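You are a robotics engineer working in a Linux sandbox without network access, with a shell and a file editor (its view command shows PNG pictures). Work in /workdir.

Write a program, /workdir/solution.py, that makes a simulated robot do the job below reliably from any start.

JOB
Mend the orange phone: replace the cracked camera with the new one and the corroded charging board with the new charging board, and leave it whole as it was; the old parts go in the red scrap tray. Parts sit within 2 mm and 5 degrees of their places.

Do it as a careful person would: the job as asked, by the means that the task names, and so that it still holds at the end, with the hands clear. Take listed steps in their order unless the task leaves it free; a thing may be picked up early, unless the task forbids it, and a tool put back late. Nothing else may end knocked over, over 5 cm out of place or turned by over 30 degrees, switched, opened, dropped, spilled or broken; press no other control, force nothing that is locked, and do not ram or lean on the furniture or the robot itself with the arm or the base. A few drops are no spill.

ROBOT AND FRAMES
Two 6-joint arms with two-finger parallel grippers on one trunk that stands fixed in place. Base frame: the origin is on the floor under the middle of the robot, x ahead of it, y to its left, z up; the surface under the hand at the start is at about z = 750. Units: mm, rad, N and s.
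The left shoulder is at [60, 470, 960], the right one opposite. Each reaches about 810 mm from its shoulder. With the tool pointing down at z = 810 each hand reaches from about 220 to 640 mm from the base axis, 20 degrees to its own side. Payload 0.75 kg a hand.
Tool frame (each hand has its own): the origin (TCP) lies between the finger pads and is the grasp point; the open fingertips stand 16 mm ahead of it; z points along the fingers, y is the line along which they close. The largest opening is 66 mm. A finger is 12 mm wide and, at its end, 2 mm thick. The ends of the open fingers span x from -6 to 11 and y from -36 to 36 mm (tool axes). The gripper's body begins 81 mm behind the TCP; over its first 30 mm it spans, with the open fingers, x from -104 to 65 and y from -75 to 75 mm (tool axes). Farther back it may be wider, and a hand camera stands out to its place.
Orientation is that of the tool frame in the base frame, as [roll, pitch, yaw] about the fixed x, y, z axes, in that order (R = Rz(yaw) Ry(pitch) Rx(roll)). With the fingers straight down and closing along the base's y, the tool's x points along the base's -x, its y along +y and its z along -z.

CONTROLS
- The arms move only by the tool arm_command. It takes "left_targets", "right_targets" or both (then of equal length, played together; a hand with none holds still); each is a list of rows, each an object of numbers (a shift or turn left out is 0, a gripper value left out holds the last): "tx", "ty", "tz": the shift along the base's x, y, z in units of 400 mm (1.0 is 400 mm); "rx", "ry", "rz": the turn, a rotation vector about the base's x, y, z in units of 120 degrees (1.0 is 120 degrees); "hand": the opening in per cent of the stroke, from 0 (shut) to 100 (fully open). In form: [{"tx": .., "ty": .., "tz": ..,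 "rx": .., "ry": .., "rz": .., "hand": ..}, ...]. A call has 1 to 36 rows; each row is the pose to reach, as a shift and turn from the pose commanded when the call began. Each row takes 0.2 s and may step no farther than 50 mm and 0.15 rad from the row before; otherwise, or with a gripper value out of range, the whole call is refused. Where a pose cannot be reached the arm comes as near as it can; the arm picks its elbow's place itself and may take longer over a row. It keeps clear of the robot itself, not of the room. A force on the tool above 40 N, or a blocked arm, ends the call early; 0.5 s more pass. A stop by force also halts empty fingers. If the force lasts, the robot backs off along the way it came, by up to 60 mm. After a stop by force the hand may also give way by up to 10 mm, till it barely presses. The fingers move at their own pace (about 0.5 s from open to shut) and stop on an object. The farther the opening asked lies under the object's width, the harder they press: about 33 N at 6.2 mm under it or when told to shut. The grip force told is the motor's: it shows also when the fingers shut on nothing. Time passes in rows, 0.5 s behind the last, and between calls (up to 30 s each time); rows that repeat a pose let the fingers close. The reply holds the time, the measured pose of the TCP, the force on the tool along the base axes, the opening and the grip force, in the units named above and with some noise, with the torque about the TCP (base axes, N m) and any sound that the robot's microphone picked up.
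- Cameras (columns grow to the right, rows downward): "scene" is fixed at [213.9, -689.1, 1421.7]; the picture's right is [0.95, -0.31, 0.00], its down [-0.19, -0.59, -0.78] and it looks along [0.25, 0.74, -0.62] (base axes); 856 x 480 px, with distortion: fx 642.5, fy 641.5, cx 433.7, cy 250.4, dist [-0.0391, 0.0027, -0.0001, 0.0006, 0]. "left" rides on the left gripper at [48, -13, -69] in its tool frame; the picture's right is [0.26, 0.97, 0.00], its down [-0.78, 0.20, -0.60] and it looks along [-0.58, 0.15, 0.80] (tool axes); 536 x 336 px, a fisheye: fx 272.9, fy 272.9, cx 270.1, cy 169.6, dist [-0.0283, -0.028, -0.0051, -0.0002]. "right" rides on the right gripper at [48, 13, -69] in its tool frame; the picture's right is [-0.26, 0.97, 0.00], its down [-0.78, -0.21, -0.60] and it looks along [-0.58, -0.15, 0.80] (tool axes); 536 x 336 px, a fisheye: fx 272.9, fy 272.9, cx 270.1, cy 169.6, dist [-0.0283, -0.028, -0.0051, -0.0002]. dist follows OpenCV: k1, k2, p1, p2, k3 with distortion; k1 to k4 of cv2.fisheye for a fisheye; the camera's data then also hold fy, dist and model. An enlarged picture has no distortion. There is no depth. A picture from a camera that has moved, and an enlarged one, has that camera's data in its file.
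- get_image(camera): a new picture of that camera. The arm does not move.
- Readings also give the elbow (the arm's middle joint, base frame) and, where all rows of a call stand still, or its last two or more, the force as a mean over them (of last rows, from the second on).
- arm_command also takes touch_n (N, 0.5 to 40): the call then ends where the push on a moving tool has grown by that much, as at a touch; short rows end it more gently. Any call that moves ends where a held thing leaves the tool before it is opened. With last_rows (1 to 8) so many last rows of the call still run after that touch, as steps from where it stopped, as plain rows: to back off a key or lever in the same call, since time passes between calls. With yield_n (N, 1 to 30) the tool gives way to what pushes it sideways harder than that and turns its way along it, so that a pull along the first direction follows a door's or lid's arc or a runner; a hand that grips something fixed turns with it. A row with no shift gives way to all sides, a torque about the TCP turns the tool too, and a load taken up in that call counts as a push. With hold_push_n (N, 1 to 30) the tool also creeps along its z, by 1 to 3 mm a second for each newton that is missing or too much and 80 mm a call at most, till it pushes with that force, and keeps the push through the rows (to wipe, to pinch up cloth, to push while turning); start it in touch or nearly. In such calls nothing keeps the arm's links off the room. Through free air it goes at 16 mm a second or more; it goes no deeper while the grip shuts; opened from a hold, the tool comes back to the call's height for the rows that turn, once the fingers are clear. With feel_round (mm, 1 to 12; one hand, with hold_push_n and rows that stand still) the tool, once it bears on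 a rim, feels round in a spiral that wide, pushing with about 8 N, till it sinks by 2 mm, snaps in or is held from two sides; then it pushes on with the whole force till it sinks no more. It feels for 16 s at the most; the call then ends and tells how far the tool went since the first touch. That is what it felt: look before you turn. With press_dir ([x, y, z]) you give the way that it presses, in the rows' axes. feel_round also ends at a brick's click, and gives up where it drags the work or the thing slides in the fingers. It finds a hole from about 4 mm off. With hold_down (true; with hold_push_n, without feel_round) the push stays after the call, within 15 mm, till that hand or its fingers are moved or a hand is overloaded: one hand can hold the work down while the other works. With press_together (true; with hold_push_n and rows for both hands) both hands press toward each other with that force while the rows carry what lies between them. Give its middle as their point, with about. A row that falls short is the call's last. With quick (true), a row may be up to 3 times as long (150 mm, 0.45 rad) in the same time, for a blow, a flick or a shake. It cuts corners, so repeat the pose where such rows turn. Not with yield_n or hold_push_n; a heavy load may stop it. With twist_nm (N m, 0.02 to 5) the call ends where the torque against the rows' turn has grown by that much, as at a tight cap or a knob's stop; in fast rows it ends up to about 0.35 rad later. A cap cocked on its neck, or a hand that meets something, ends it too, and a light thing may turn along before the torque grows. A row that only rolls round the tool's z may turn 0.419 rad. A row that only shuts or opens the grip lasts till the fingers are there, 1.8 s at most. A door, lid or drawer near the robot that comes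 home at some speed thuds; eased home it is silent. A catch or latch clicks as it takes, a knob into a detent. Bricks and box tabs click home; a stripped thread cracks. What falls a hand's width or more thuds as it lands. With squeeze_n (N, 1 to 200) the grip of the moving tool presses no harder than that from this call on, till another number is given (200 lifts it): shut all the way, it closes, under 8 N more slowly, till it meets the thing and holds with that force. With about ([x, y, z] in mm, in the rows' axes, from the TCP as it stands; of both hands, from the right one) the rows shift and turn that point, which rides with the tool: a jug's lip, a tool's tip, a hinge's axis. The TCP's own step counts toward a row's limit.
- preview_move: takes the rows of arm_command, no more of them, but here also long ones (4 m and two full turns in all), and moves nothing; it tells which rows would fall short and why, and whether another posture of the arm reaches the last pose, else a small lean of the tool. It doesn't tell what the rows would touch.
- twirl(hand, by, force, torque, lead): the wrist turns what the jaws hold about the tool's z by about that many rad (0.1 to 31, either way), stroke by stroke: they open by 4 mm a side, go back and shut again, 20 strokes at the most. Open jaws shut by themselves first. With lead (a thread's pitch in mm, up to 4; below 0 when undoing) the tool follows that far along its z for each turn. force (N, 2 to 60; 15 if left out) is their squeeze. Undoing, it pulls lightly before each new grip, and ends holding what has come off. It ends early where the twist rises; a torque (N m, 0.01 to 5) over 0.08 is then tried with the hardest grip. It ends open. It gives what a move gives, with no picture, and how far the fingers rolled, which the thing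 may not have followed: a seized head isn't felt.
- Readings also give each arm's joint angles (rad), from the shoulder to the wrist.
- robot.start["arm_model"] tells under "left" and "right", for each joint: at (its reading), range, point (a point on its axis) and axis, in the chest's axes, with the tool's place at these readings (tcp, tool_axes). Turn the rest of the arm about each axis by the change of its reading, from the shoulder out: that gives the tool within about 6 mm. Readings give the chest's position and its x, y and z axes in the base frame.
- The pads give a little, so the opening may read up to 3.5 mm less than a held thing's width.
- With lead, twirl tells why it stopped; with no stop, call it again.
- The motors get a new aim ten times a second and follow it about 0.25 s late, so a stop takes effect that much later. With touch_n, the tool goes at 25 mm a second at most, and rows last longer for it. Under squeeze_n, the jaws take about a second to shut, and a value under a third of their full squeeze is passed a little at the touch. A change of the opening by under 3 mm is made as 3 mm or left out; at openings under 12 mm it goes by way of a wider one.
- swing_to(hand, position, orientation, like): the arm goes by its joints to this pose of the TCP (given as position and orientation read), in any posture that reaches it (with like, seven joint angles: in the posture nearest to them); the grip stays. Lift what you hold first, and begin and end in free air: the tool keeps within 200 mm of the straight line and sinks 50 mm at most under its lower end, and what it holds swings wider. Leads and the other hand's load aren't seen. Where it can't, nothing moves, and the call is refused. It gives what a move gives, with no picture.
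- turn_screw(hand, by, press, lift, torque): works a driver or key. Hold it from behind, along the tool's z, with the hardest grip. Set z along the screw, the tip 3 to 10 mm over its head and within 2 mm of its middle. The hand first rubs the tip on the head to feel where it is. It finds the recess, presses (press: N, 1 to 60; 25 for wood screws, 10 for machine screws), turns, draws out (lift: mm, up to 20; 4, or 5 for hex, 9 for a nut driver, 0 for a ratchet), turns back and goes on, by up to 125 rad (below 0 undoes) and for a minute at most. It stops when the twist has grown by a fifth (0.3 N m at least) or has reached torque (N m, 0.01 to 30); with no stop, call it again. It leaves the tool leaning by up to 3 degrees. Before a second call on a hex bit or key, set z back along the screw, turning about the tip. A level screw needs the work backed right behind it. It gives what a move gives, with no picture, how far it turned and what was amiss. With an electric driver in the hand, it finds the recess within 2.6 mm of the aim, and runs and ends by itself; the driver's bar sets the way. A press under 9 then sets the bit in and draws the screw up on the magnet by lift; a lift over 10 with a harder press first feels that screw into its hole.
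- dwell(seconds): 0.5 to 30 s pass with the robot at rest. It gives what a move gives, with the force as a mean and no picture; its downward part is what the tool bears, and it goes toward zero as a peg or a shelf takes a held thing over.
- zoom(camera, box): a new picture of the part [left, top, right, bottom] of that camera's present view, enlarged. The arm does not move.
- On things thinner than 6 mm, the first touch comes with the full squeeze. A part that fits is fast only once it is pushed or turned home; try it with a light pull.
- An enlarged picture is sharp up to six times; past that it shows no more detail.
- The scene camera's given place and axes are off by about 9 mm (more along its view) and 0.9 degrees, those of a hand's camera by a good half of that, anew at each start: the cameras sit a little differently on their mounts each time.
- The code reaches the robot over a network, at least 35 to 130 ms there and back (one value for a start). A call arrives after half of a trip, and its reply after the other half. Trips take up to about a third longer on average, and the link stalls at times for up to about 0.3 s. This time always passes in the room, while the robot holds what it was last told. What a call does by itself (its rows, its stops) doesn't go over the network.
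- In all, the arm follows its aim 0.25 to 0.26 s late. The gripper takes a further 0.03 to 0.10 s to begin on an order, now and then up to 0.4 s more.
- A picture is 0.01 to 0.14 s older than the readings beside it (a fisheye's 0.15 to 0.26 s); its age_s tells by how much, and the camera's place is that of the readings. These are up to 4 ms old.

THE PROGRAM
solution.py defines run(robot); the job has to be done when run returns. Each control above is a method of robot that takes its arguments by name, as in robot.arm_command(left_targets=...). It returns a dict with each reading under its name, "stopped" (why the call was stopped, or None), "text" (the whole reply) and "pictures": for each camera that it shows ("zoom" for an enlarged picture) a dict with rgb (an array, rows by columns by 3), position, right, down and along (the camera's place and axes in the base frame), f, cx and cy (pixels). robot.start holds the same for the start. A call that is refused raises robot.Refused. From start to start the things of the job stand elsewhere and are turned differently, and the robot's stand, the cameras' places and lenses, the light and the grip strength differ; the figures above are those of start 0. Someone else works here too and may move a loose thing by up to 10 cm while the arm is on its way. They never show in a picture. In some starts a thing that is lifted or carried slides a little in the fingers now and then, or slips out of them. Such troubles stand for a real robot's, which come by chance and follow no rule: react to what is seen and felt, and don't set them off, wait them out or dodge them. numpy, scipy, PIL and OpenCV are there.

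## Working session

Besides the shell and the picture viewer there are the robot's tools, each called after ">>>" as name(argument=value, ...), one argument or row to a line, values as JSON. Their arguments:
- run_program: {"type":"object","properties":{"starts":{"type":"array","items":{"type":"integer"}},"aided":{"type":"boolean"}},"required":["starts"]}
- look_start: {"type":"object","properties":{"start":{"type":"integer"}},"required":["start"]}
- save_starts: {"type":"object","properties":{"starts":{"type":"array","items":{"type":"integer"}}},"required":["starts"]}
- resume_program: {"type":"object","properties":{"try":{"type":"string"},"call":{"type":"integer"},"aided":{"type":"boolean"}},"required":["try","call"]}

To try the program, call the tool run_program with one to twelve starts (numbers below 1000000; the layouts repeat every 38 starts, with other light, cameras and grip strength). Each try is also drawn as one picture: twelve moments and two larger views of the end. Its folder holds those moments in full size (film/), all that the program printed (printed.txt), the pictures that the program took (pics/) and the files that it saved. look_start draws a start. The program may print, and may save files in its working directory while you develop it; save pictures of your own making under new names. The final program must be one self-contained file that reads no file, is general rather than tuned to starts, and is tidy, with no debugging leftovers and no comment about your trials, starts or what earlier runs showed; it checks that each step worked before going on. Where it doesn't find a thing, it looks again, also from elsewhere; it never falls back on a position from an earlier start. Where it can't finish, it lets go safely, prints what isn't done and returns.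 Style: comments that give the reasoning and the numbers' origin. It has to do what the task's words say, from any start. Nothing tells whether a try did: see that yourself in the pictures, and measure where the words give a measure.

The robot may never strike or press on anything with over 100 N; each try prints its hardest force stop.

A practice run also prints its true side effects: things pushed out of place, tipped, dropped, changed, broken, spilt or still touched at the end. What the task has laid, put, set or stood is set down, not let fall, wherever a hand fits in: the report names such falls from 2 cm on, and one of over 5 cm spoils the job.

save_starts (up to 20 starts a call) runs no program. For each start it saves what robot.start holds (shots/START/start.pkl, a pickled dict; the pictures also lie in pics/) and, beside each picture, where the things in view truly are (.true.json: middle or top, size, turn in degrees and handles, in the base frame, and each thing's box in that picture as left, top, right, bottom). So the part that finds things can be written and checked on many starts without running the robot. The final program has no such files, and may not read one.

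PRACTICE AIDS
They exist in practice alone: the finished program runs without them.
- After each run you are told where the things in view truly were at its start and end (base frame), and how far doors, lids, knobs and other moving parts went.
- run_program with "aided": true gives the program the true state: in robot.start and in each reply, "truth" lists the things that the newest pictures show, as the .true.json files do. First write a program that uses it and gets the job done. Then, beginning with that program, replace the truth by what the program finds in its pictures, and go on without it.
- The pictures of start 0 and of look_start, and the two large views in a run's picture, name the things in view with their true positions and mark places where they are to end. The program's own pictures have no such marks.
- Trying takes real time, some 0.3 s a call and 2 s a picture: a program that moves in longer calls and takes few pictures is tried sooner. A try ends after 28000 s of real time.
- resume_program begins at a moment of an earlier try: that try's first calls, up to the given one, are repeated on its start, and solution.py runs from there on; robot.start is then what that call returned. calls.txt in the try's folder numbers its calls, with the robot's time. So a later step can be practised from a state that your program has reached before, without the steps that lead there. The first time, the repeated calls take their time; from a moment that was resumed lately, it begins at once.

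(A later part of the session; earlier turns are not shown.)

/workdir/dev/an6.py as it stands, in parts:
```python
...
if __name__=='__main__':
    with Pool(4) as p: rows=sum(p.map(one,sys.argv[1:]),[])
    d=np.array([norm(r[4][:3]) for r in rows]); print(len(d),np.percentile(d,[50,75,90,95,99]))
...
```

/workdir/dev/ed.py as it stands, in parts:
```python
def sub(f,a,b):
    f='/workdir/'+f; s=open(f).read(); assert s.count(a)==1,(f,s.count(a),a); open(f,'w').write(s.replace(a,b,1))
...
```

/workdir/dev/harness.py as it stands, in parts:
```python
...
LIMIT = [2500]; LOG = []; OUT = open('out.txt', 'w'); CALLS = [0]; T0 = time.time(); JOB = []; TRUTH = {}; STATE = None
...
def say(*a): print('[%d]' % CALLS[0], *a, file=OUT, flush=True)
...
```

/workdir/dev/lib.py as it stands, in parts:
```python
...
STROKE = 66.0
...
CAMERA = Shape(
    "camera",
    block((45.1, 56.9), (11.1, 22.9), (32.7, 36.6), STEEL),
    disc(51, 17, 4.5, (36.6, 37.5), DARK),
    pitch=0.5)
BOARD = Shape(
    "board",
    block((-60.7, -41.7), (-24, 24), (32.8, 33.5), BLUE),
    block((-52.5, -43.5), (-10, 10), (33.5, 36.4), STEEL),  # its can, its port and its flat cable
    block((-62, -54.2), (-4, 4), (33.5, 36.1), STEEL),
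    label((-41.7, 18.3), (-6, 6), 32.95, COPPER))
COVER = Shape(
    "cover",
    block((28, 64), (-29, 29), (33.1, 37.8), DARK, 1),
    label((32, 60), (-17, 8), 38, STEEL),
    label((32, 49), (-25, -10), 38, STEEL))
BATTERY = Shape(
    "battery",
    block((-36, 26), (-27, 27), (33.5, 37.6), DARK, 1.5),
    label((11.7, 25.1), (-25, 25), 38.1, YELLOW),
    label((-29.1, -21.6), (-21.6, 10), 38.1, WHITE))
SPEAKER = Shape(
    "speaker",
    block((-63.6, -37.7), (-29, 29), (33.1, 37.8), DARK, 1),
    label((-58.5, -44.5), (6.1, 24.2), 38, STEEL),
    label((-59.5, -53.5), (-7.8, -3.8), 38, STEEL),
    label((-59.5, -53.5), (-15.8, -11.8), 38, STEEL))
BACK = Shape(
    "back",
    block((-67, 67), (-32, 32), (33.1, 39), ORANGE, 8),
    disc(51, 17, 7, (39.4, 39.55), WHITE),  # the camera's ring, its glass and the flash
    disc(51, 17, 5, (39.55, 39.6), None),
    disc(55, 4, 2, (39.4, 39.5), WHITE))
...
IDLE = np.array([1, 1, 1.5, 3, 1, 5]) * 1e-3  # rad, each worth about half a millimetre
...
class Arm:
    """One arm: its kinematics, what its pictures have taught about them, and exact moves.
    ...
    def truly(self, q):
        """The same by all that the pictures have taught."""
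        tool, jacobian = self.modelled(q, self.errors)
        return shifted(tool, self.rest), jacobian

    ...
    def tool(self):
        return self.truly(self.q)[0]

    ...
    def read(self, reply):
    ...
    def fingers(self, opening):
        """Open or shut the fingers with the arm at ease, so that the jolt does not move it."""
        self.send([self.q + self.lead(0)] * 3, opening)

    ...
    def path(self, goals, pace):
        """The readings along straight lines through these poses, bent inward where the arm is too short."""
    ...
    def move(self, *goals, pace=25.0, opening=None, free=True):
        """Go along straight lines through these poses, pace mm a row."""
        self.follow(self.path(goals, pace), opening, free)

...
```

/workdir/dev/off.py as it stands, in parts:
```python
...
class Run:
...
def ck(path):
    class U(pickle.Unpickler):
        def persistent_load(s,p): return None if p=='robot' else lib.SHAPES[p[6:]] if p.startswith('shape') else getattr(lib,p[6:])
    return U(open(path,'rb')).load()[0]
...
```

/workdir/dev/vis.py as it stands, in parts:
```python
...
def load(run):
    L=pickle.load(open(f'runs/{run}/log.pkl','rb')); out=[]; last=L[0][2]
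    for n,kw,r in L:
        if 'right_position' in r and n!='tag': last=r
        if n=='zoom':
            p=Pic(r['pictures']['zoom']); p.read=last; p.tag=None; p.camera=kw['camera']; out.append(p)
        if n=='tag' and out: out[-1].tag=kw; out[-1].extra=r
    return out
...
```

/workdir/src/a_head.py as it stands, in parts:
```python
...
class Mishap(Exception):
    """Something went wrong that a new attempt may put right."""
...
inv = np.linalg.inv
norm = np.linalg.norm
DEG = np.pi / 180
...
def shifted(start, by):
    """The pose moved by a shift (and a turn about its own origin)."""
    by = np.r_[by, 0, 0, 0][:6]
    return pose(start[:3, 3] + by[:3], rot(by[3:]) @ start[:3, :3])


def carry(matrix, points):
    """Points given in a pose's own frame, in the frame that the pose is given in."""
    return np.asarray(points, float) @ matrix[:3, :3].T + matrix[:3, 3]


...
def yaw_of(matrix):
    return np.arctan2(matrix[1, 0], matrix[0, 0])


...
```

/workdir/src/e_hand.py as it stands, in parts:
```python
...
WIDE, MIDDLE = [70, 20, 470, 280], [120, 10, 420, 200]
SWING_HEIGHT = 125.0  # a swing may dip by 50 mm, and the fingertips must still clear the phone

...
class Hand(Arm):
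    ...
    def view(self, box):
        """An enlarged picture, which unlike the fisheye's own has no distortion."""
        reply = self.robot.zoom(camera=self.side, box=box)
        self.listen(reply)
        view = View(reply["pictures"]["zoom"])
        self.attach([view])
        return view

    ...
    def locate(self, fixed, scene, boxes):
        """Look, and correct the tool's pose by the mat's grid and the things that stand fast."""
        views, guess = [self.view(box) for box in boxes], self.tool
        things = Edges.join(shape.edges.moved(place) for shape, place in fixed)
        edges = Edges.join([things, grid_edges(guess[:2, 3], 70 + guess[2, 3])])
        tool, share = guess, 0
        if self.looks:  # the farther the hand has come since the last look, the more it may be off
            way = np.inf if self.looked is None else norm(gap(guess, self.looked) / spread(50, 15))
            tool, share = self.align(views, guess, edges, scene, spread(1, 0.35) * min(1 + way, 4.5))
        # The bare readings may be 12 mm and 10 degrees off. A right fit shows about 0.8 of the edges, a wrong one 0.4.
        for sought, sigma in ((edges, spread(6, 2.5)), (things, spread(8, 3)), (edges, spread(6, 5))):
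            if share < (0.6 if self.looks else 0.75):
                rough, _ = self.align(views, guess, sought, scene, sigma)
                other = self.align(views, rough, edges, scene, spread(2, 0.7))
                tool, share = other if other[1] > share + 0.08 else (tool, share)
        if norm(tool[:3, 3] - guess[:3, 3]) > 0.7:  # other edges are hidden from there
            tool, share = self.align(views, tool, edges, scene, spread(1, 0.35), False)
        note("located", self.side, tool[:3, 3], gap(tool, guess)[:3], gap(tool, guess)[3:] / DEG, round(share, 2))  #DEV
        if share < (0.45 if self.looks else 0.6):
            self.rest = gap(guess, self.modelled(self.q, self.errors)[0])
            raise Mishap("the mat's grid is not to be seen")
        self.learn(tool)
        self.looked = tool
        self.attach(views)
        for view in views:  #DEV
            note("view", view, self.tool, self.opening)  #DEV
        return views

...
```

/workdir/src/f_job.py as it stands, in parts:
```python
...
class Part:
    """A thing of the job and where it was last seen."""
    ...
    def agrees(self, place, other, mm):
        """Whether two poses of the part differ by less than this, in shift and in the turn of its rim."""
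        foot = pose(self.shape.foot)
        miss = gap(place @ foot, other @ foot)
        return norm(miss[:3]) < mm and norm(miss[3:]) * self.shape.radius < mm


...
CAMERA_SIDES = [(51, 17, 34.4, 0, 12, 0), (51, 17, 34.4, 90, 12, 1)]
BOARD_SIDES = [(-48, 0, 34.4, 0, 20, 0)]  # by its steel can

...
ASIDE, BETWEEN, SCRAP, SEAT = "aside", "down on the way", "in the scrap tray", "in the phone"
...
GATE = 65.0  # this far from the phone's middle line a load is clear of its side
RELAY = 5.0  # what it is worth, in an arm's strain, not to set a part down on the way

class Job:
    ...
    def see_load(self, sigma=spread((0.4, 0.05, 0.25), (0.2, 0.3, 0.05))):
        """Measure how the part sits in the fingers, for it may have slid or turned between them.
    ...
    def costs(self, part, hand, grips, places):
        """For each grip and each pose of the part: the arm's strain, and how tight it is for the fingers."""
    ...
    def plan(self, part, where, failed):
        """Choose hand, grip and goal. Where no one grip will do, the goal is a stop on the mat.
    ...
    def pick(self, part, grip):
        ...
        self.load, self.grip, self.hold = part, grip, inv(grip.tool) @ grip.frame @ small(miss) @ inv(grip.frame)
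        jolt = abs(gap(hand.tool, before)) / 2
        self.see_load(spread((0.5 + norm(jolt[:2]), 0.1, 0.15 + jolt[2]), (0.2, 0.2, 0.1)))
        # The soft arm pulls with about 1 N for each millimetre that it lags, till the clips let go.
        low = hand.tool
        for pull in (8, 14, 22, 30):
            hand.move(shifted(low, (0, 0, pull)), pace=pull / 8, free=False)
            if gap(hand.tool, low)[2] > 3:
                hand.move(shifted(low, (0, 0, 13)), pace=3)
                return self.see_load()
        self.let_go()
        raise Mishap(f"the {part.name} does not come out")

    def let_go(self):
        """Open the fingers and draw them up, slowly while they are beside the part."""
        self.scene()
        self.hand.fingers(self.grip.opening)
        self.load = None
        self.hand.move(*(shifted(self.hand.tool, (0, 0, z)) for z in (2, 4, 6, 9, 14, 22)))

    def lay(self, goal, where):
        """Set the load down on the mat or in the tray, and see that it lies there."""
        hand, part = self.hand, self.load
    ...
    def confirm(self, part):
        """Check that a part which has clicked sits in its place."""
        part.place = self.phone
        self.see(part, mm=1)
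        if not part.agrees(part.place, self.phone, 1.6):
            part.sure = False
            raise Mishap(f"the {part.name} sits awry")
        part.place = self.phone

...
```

```bash
sleep 120; cat /tmp/bash_jobs.1000/00d697ae71a0/stdout /tmp/bash_jobs.1000/00d697ae71a0/stderr; ps aux | grep an6 | head; free -m
```

```text
2
agent    12867  0.0  0.0   4320  2640 ?        S    05:06   0:00 grep an6
               total        used        free      shared  buff/cache   available
Mem:            3987        3260         812          13          77         727
Swap:              0           0           0
```

```bash
kill -- -$(cat /tmp/bash_jobs.1000/00d697ae71a0/pid); sleep 1; cd /workdir; sed -i 's/    with Pool(4) as p: rows=sum(p.map(one,sys.argv\[1:\]),\[\])/    rows=one(sys.argv[1])/' dev/an6.py; time (ls runs | grep ^036 | head -10 | OMP_NUM_THREADS=1 timeout 560 xargs -P2 -n1 python3 dev/an6.py)
```

```text
59 [0.16 0.22 0.26 0.32 0.6 ]
036_start105 122 load speaker housing [-0.07 -0.25 -0.57  0.21 -0.01 -0.03] [0.77 0.91] 0.193
63 [0.16 0.23 0.3  0.34 0.45]
58 [0.18 0.2  0.3  0.38 0.57]
036_start58 221 see corroded charging board [ 0.61 -0.04 -0.17 -0.11  0.25 -0.07] [0.79 0.8 ] 0.201
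62 [0.23 0.33 0.45 0.52 0.96]
036_start59 339 see mainboard cover [ 0.21  0.4   1.08 -0.18  0.16 -0.29] [0.9  0.76] 0.204
036_start59 429 load battery [-0.57 -0.12  0.57  0.13 -0.09  0.11] [0.73 0.77] 0.188
60 [0.15 0.21 0.29 0.37 0.44]
68 [0.2  0.3  0.46 0.62 0.71]
036_start61 54 see phone back [-0.36 -0.71 -0.06 -0.01  0.04 -0.08] [0.76 0.86] 0.221
036_start61 146 load mainboard cover [-0.02 -0.03  0.65 -0.26  0.22 -0.01] [0.7  0.92] 0.207
036_start61 152 see mainboard cover [ 0.01 -0.05  0.67 -0.2   0.24 -0.01] [0.71 0.89] 0.198
036_start61 322 see mainboard cover [-0.07 -0.16  0.59 -0.1   0.22  0.  ] [0.76 0.91] 0.218
036_start61 327 load mainboard cover [-0.07 -0.15  0.59 -0.2   0.18 -0.01] [0.77 0.89] 0.19
42 [0.21 0.32 0.58 0.97 1.31]
036_start63 76 load phone back [-0.17 -0.57  0.47  0.44 -0.17  0.07] [0.74 0.96] 0.213
036_start63 238 load new camera [-0.82 -1.04 -0.18 -0.28  0.41 -0.23] [0.95 0.84] 0.205
036_start63 332 load new charging board [-0.46  0.01 -0.87 -0.42 -0.17  0.31] [0.64 0.61] 0.221
72 [0.19 0.3  0.42 0.47 0.59]
036_start62 454 load speaker housing [-0.17  0.66 -0.05 -0.76  0.11 -0.18] [0.86 0.68] 0.225
61 [0.21 0.27 0.38 0.45 0.66]
036_start64 103 see speaker housing [-0.35  0.66  0.4  -0.32  0.06  0.04] [0.86 0.86] 0.222
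65 [0.13 0.21 0.29 0.33 0.55]
036_start65 118 load speaker housing [-0.71 -0.28 -0.07 -0.07 -0.06  0.  ] [0.81 0.94] 0.211
real	2m22.924s
user	4m16.339s
sys	0m14.675s
```

```bash
cd /workdir; cat dev/build.py; grep -n "DEV" src/f_job.py src/e_hand.py src/a_head.py | cut -c1-170; ls dev; cat dev/ed.py
```

```text
"""build.py final | build.py dev [checkpoint.pkl] | build.py EXPERIMENT.py [checkpoint.pkl]"""
import sys,glob,re,base64,zlib
src=''.join(open(f).read() for f in sorted(glob.glob('/workdir/src/*.py')))
if sys.argv[1]=='final':
    out='\n'.join(l for l in src.split('\n') if not l.endswith('#DEV')); out=re.sub(r'\n{4,}','\n\n\n',out)
else:
    out=src.replace('def run(robot):','def main(robot):')+open('/workdir/dev/harness.py').read()+(open(sys.argv[1]).read() if sys.argv[1]!='dev' else '')
    if len(sys.argv)>2:
        out+='\nSTATE=%r\nCALLS[0]=%s\n'%(base64.b64encode(zlib.compress(open(sys.argv[2],'rb').read())),re.search(r'ck_(\d+)',sys.argv[2]).group(1))
open('/workdir/solution.py','w').write(out); open('/workdir/dev/lib.py','w').write(src)
compile(out,'solution.py','exec')
src/f_job.py:184:                note("spot", part, place, share, score)  #DEV
src/f_job.py:207:        note("inspected", part, place, share)  #DEV
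src/f_job.py:256:        note("phone", self.phone, share)  #DEV
src/f_job.py:270:        note("see", part, place, share)  #DEV
src/f_job.py:292:        note("load", part, place, share, six(inv(part.place @ frame) @ place @ frame))  #DEV
src/f_job.py:370:        note("plan", part, where, self.hands[hand].side, part.grips[grip], goals[goal], total.min())  #DEV
src/f_job.py:436:            note("down", gap(hand.tool, over(0)))  #DEV
src/f_job.py:445:        note("gripped", hand.opening, gap(hand.tool, before)[:3])  #DEV
src/f_job.py:488:        note("laid", height)  #DEV
src/f_job.py:512:            note("sunk", part, hand.tool @ self.hold, attempt)  #DEV
src/f_job.py:570:                    note("securing", part.name)  #DEV
src/f_job.py:642:                note("MISHAP", mishap)  #DEV
src/f_job.py:684:            note("checkpoint", job, len(steps))  #DEV
src/f_job.py:687:        note("checkpoint", job, 0)  #DEV
src/f_job.py:693:        note("STOPPED", trouble)  #DEV
src/e_hand.py:75:        note("mount", inv(ahead @ found @ inv(corner))[:3, 3], six(found)[3:] / DEG, share)  #DEV
src/e_hand.py:105:        note("located", self.side, tool[:3, 3], gap(tool, guess)[:3], gap(tool, guess)[3:] / DEG, round(share, 2))  #DEV
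src/e_hand.py:112:        for view in views:  #DEV
src/e_hand.py:113:            note("view", view, self.tool, self.opening)  #DEV
src/a_head.py:121:def note(*what):  #DEV
src/a_head.py:122:    pass  #DEV
aft.sh
after.py
an1.py
an2.py
an3.py
an4.py
an5.py
an6.py
an7.py
ba.py
ba2.py
base.py
build.py
common.py
common_old.py
drops.py
ed.py
findtest.py
fingerba.py
harness.py
harness_old.py
kin.py
lib.py
loadtest.py
mont.py
off.py
plot.py
replay.py
sag.py
spec.pkl
spec.py
spec2.pkl
sum4.py
sum6.py
t.py
vis.py
x1.py
x2.py
x3.py
x4.py
x5.py
x6.py
zs.py
def sub(f,a,b):
    f='/workdir/'+f; s=open(f).read(); assert s.count(a)==1,(f,s.count(a),a); open(f,'w').write(s.replace(a,b,1))
def between(f,a,b,new):
    f='/workdir/'+f; s=open(f).read(); assert s.count(a)==1,(f,s.count(a),a); i=s.index(a); j=s.index(b,i) if b else len(s); open(f,'w').write(s[:i]+new+s[j:])
```

```bash
cd /workdir; cat dev/harness.py; cat dev/drops.py; sed -n 1,30p src/a_head.py | tail -16
```

```text
# ---- development harness
import pickle, time, sys, traceback, io, base64, zlib
np.set_printoptions(precision=2, suppress=True, linewidth=200)
LIMIT = [2500]; LOG = []; OUT = open('out.txt', 'w'); CALLS = [0]; T0 = time.time(); JOB = []; TRUTH = {}; STATE = None
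class Rec:
    def __init__(s, robot):
        s._r = robot; s.start = robot.start; s.Refused = robot.Refused
        for t in robot.start.get('truth') or []: TRUTH[t['name']] = t
    def __getattr__(s, n):
        if n.startswith('__'): raise AttributeError(n)
        f = getattr(s._r, n)
        def g(**kw):
            if CALLS[0] > LIMIT[0]: raise KeyError('limit')
            r = f(**kw); CALLS[0] += 1
            k = dict(r)
            if k.get('pictures'):
                k['pictures'] = {c: dict(p, rgb=cv2.imencode('.jpg', p['rgb'], [cv2.IMWRITE_JPEG_QUALITY, 97, cv2.IMWRITE_JPEG_SAMPLING_FACTOR, cv2.IMWRITE_JPEG_SAMPLING_FACTOR_444])[1].tobytes()) for c, p in k['pictures'].items()}
                r['pictures'][list(r['pictures'])[0]]['call'] = CALLS[0]
                for t in r.get('truth') or []:
                    if 'centre' in t and t['name'] in TRUTH and t['name'] != 'battery cell' and norm(np.subtract(t['centre'], TRUTH[t['name']]['centre'])) > 6 and not (JOB and JOB[0].load and JOB[0].load.name in t['name']) and TRUTH[t['name']].get('free', 1):
                        say('   TRUTH moved', t['name'], TRUTH[t['name']]['centre'], '->', t['centre'], t['yaw'], t['tilt'])
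                    TRUTH[t['name']] = dict(t, free=not (JOB and JOB[0].load and JOB[0].load.name in t['name']))
            LOG.append((n, kw, k))
            extra = [l for l in r.get('text', '').split('\n') if l.startswith('heard') or n not in ('zoom', 'get_image') and not l.startswith(('left_', 'right_', 'chest', 'clock', 'right joints', 'left joints', 'stops so far'))]
            if extra or r.get('stopped'): say('   TEXT', extra or r.get('stopped'))
            return r
        return g
def say(*a): print('[%d]' % CALLS[0], *a, file=OUT, flush=True)
_View = View.__init__
def _vinit(s, picture): _View(s, picture); s.call = picture.get('call', 0)
View.__init__ = _vinit
def rel(part, place):
    ph = JOB[0].phone if JOB and JOB[0].phone is not None else np.eye(4); p = inv(ph) @ place; f = carry(p, part.shape.foot)
    s = '%s %s yaw %.1f tilt %.1f' % (part.name, f, yaw_of(p) / DEG, tilt_of(p) / DEG)
    if norm(f - part.shape.foot) < 16: s += ' off %s' % (f - part.shape.foot)
    t, c = TRUTH.get(part.name.replace('battery', 'slim battery')), TRUTH.get('phone chassis')
    if t and c: s += ' |true %s %.0f %.0f' % (np.r_[np.subtract(t['centre'], c['centre'])[:2], t['foot_top_z'][0] - 750].round(0), t['yaw'] + 90, t['tilt'])
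    return s
def note(kind, *a):
    if kind == 'fit': pass
    elif kind == 'follow': LOG.append(('follow', CALLS[0], a))
    elif kind == 'settle': say('      settle', a[0], a[1][:3], a[1][3:] / DEG)
    elif kind == 'view': LOG.append(('view', a[0].call, a[0].pose.copy(), *a[1:]))
    elif kind == 'checkpoint': JOB[:] = [a[0]]; checkpoint(*a)
    elif kind in ('spot', 'inspected', 'see', 'load', 'sunk'):
        LOG.append(('part', CALLS[0], kind, a[0].name, a[1].copy(), a[2], [(s.name, p.copy()) for s, p in JOB[0].scene(a[0])] if JOB else []))
        say(kind, rel(a[0], a[1]), *(['%.2f' % x if np.isscalar(x) else np.r_[x[:3], x[3:] / DEG] for x in a[2:]]))
    elif kind == 'plan': say('PLAN', a[1], a[2], 'grip', a[3].frame[:2, 3], round(yaw_of(a[3].frame) / DEG), 'lean %.0f' % (np.arccos(-a[3].tool[2, 2]) / DEG), rel(a[0], a[4]).split('|')[0], '%.1f' % a[5])
    elif kind == 'down': say('   down', a[0][:3], a[0][3:] / DEG)
    elif kind == 'phone': say(kind, a[0][:3, 3], yaw_of(a[0]) / DEG, a[1])
    else: say(kind, *a)
class _P(pickle.Pickler):
    def persistent_id(s, o):
        if isinstance(o, Rec): return 'robot'
        if isinstance(o, Shape): return 'shape ' + o.name
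        if isinstance(o, type) and o.__name__ in ('Hand', 'Job', 'Part', 'Grip'): return 'class ' + o.__name__
def checkpoint(job, name):
    b = io.BytesIO(); _P(b).dump((job, name, TRUTH)); open('ck_%d.pkl' % CALLS[0], 'wb').write(b.getvalue())
    say('==== STEP', name, *((job.steps()[-name][0].name, job.steps()[-name][1]) if name else ('review',)), 'real %.0f' % (time.time() - T0))
def restore(blob, robot):
    class U(pickle.Unpickler):
        def persistent_load(s, p): return robot if p == 'robot' else SHAPES[p[6:]] if p.startswith('shape') else globals()[p[6:]]
    job, left, truth = U(io.BytesIO(zlib.decompress(base64.b64decode(blob)))).load(); TRUTH.update(truth); JOB[:] = [job]
    global Hand
    keep, Hand = Hand, lambda *a: None
    fresh = object.__new__(Job); _init(fresh, robot); Hand = keep
    for old, new in zip(job.parts, fresh.parts):
        old.__dict__.update({k: v for k, v in new.__dict__.items() if k not in ('place', 'sure') and (k in ('grips', 'least', 'shape') or k not in old.__dict__)})
    for k, v in fresh.__dict__.items(): job.__dict__.setdefault(k, v)
    return job, left
_init = Job.__init__
def _jinit(s, robot): _init(s, robot); JOB[:] = [s]
Job.__init__ = _jinit
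def experiment(robot):
    if STATE is None: return main(robot)
    job, left = restore(STATE, robot); steps = job.steps()[12 - left:] if len(job.steps()) == 12 else job.steps()[-left:]
    Job.__new__ = lambda cls, robot: job; Job.__init__ = lambda s, r: None; Job.survey = lambda s: None
    full = Job.steps; first = [True]
    Job.steps = lambda s: steps if first and first.pop() else full(s)
    main(robot)
def run(robot):
    robot = Rec(robot)
    try: experiment(robot)
    except Exception as e:
        say(traceback.format_exc()); print('EXC', repr(e))
    finally:
        pickle.dump(LOG, open('log.pkl', 'wb')); say('real time %.0f' % (time.time() - T0))


# ---- experiment: let go of loads at random moments, mostly over edges, to practise the recovery
import os
_rng = np.random.default_rng()
_follow = Arm.follow; _travel = Job.travel; ARMED = [False]; DROPS = [0]; LIMIT[0] = 1300
def _jtravel(s, goal, opening=None):
    ARMED[0] = s.load is not None and DROPS[0] < 8 and _rng.random() < {BOARD: 0.6, BACK: 0.5, CAMERA: 0.15}.get(s.load.shape, 0.4)
    try: _travel(s, goal, opening)
    finally: ARMED[0] = False
def _afollow(s, path, opening=None, free=True, least=IDLE):
    if ARMED[0] and len(path) > 3:
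        ARMED[0] = False; job = JOB[0]; part = job.load
        relief = Relief(job.scene(part), part.middle); opts = []
        for k in range(2, len(path)):
            for u in (0.25, 0.5, 0.75, 1):
                q = path[k - 1] + u * (path[k] - path[k - 1]); place = s.truly(q)[0] @ job.hold
                under = relief(carry(place, part.shape.sole)); mid = carry(place, part.shape.foot)
                w = norm(s.truly(path[k])[0][:2, 3] - s.truly(path[k - 1])[0][:2, 3]) * (1 if np.ptp(under) > 7 and relief(mid) < 30 else 0.1)
                if part.shape is CAMERA and (abs(mid - job.phone[:3, 3])[:2] < (92, 58)).all(): w = 0
                opts.append((w, k, q))
        w = np.array([o[0] for o in opts])
        if w.sum() > 0:
            _, k, q = opts[_rng.choice(len(w), p=w / w.sum())]; DROPS[0] += 1
            _follow(s, path[:k] + [q], opening, free, least)
            job.scene(); say('DROP', job.load.name, job.load.middle - job.phone[:3, 3], 'yaw %.0f' % (yaw_of(job.load.place) / DEG))
            s.fingers(min(STROKE, s.opening + 6)); s.fingers(0)
            raise Mishap('dropped on purpose')
    _follow(s, path, opening, free, least)
Job.travel = _jtravel; Arm.follow = _afollow
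Units are mm, rad and N, and poses are 4 x 4 matrices.
"""
import copy

import cv2
import numpy as np
from scipy.optimize import least_squares
from scipy.spatial import ConvexHull
from scipy.spatial.transform import Rotation


class Mishap(Exception):
    """Something went wrong that a new attempt may put right."""


class Trouble(Exception):
```

```bash
cd /workdir; python3 - <<'E'
import sys; sys.path.insert(0,'dev')
from ed import sub
sub('src/a_head.py','import copy\n','import copy\nimport time\n')
sub('src/e_hand.py','''        views, guess = [self.view(box) for box in boxes], self.tool
''','''        time.sleep(PICTURE_AGE)  # or the first picture may show the end of the move
        views, guess = [self.view(box) for box in boxes], self.tool
''')
sub('src/e_hand.py','''SWING_HEIGHT = 125.0''','''PICTURE_AGE = 0.2  # s; the hand cameras' pictures are about this much older than the readings
SWING_HEIGHT = 125.0''')
import glob
f=[f for f in glob.glob('src/*.py') if 'BOARD_SIDES = ' in open(f).read()][0]
sub(f,'''BOARD_SIDES = [(-48, 0, 34.4, 0, 20, 0)]  # by its steel can''','''BOARD_SIDES = [(-48, 0, 34.4, 0, 20, 0), (-52.75, 0, 34.4, 90, 18.5, 20)]  # by its steel can, or by can and port''')
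sub('src/f_job.py','''                hand.move(shifted(low, (0, 0, 13)), pace=3)
                return self.see_load()
        self.let_go()
        raise Mishap(f"the {part.name} does not come out")
''','''                hand.move(shifted(low, (0, 0, 13)), pace=3)
                self.draw_out()
                return self.see_load()
        self.let_go()
        raise Mishap(f"the {part.name} does not come out")

    def draw_out(self):
        """Take a load that has fallen partly under the phone out sideways; going up would strip it off."""
        sole = carry(inv(self.phone) @ self.hand.tool @ self.hold, self.load.shape.sole)
        side, under = np.sign(sole[:, 1].mean()), (abs(sole) < OVERHANG).all(1)
        if under.any():
            way = side * OVERHANG[1] - side * (side * sole[under, 1]).min()
            self.hand.move(shifted(self.hand.tool, way * self.phone[:3, 1]), pace=4, free=False)
''')
sub('src/f_job.py','''RELAY = 5.0''','''OVERHANG = (70, 42, 31)  # the bounds of the room under the phone and its jaws, with 3 mm to spare sideways
RELAY = 5.0''')
sub('src/f_job.py','''        if not part.agrees(part.place, self.phone, 1.6):
''','''        # One that rides on its seat's rim seems nearer than it is, so the bound is well under the job's 2 mm.
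        if not part.agrees(part.place, self.phone, 1 + part.shape.radius / 100):
''')
E
cat > dev/drops2.py <<'E'


# ---- experiment: let go of loads beside the phone, to practise the recovery
_rng = np.random.default_rng()
_follow = Arm.follow; _travel = Job.travel; ARMED = [False]; DROPS = [0]; LIMIT[0] = 1200
CHANCE = {BOARD: 0.75, BACK: 0.0, CAMERA: 0.0, BATTERY: 0.15, SPEAKER: 0.35, COVER: 0.3}
def _jtravel(s, goal, opening=None):
    ARMED[0] = s.load is not None and DROPS[0] < 7 and _rng.random() < CHANCE[s.load.shape]
    try: _travel(s, goal, opening)
    finally: ARMED[0] = False
def _afollow(s, path, opening=None, free=True, least=IDLE):
    if ARMED[0] and len(path) > 3:
        ARMED[0] = False; job = JOB[0]; part = job.load; opts = []
        for k in range(2, len(path)):
            for u in (0.25, 0.5, 0.75, 1):
                q = path[k - 1] + u * (path[k] - path[k - 1]); place = inv(job.phone) @ s.truly(q)[0] @ job.hold
                mid = carry(place, part.shape.foot)
                w = norm(s.truly(path[k])[0][:2, 3] - s.truly(path[k - 1])[0][:2, 3]) * (28 < abs(mid[1]) < 64 and abs(mid[0]) < 90)
                opts.append((w, k, q))
        w = np.array([o[0] for o in opts])
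        if w.sum() > 0:
            _, k, q = opts[_rng.choice(len(w), p=w / w.sum())]; DROPS[0] += 1
            _follow(s, path[:k] + [q], opening, free, least)
            job.scene(); say('DROP', job.load.name, job.load.middle - job.phone[:3, 3], 'yaw %.0f' % (yaw_of(job.load.place) / DEG))
            s.fingers(min(STROKE, s.opening + 6)); s.fingers(0)
            raise Mishap('dropped on purpose')
    _follow(s, path, opening, free, least)
Job.travel = _jtravel; Arm.follow = _afollow
E
python3 dev/build.py dev; python3 - <<'E'
import sys; sys.path.insert(0,'/workdir/dev')
from off import *
R=Run('036_start63')
job=ck('/workdir/runs/036_start63/ck_286.pkl')
c,k,name,place,share,scene=[p for p in R.parts if p[1]=='inspected'][-1]
b=job.new_board; b.place=place; b.grips=Part('x',BOARD,BOARD_SIDES).grips
for dy in (0,-4,-8,-12,4):
    b.place=shifted(place,(0,dy,0))
    try:
        h,g,goal,where=job.plan(b,SEAT,[]); print(dy,h.side,g.frame[:2,3],yaw_of(g.frame)/DEG,np.arccos(-g.tool[2,2])/DEG,where,job.costs(b,h,[g],b.place[None]))
    except Trouble as t: print(dy,t)
E
```

```text
0 right [-52.75   0.  ] 90.0 0.0 in the phone [[11.12]]
-4 right [-52.75   0.  ] 90.0 0.0 in the phone [[14.55]]
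-8 there is no way to take the new charging board and put it in the phone
-12 there is no way to take the new charging board and put it in the phone
4 right [-52.75   0.  ] 90.0 0.0 in the phone [[11.02]]
```

```bash
cd /workdir; python3 dev/build.py dev/drops2.py
```

```text
(no output)
```

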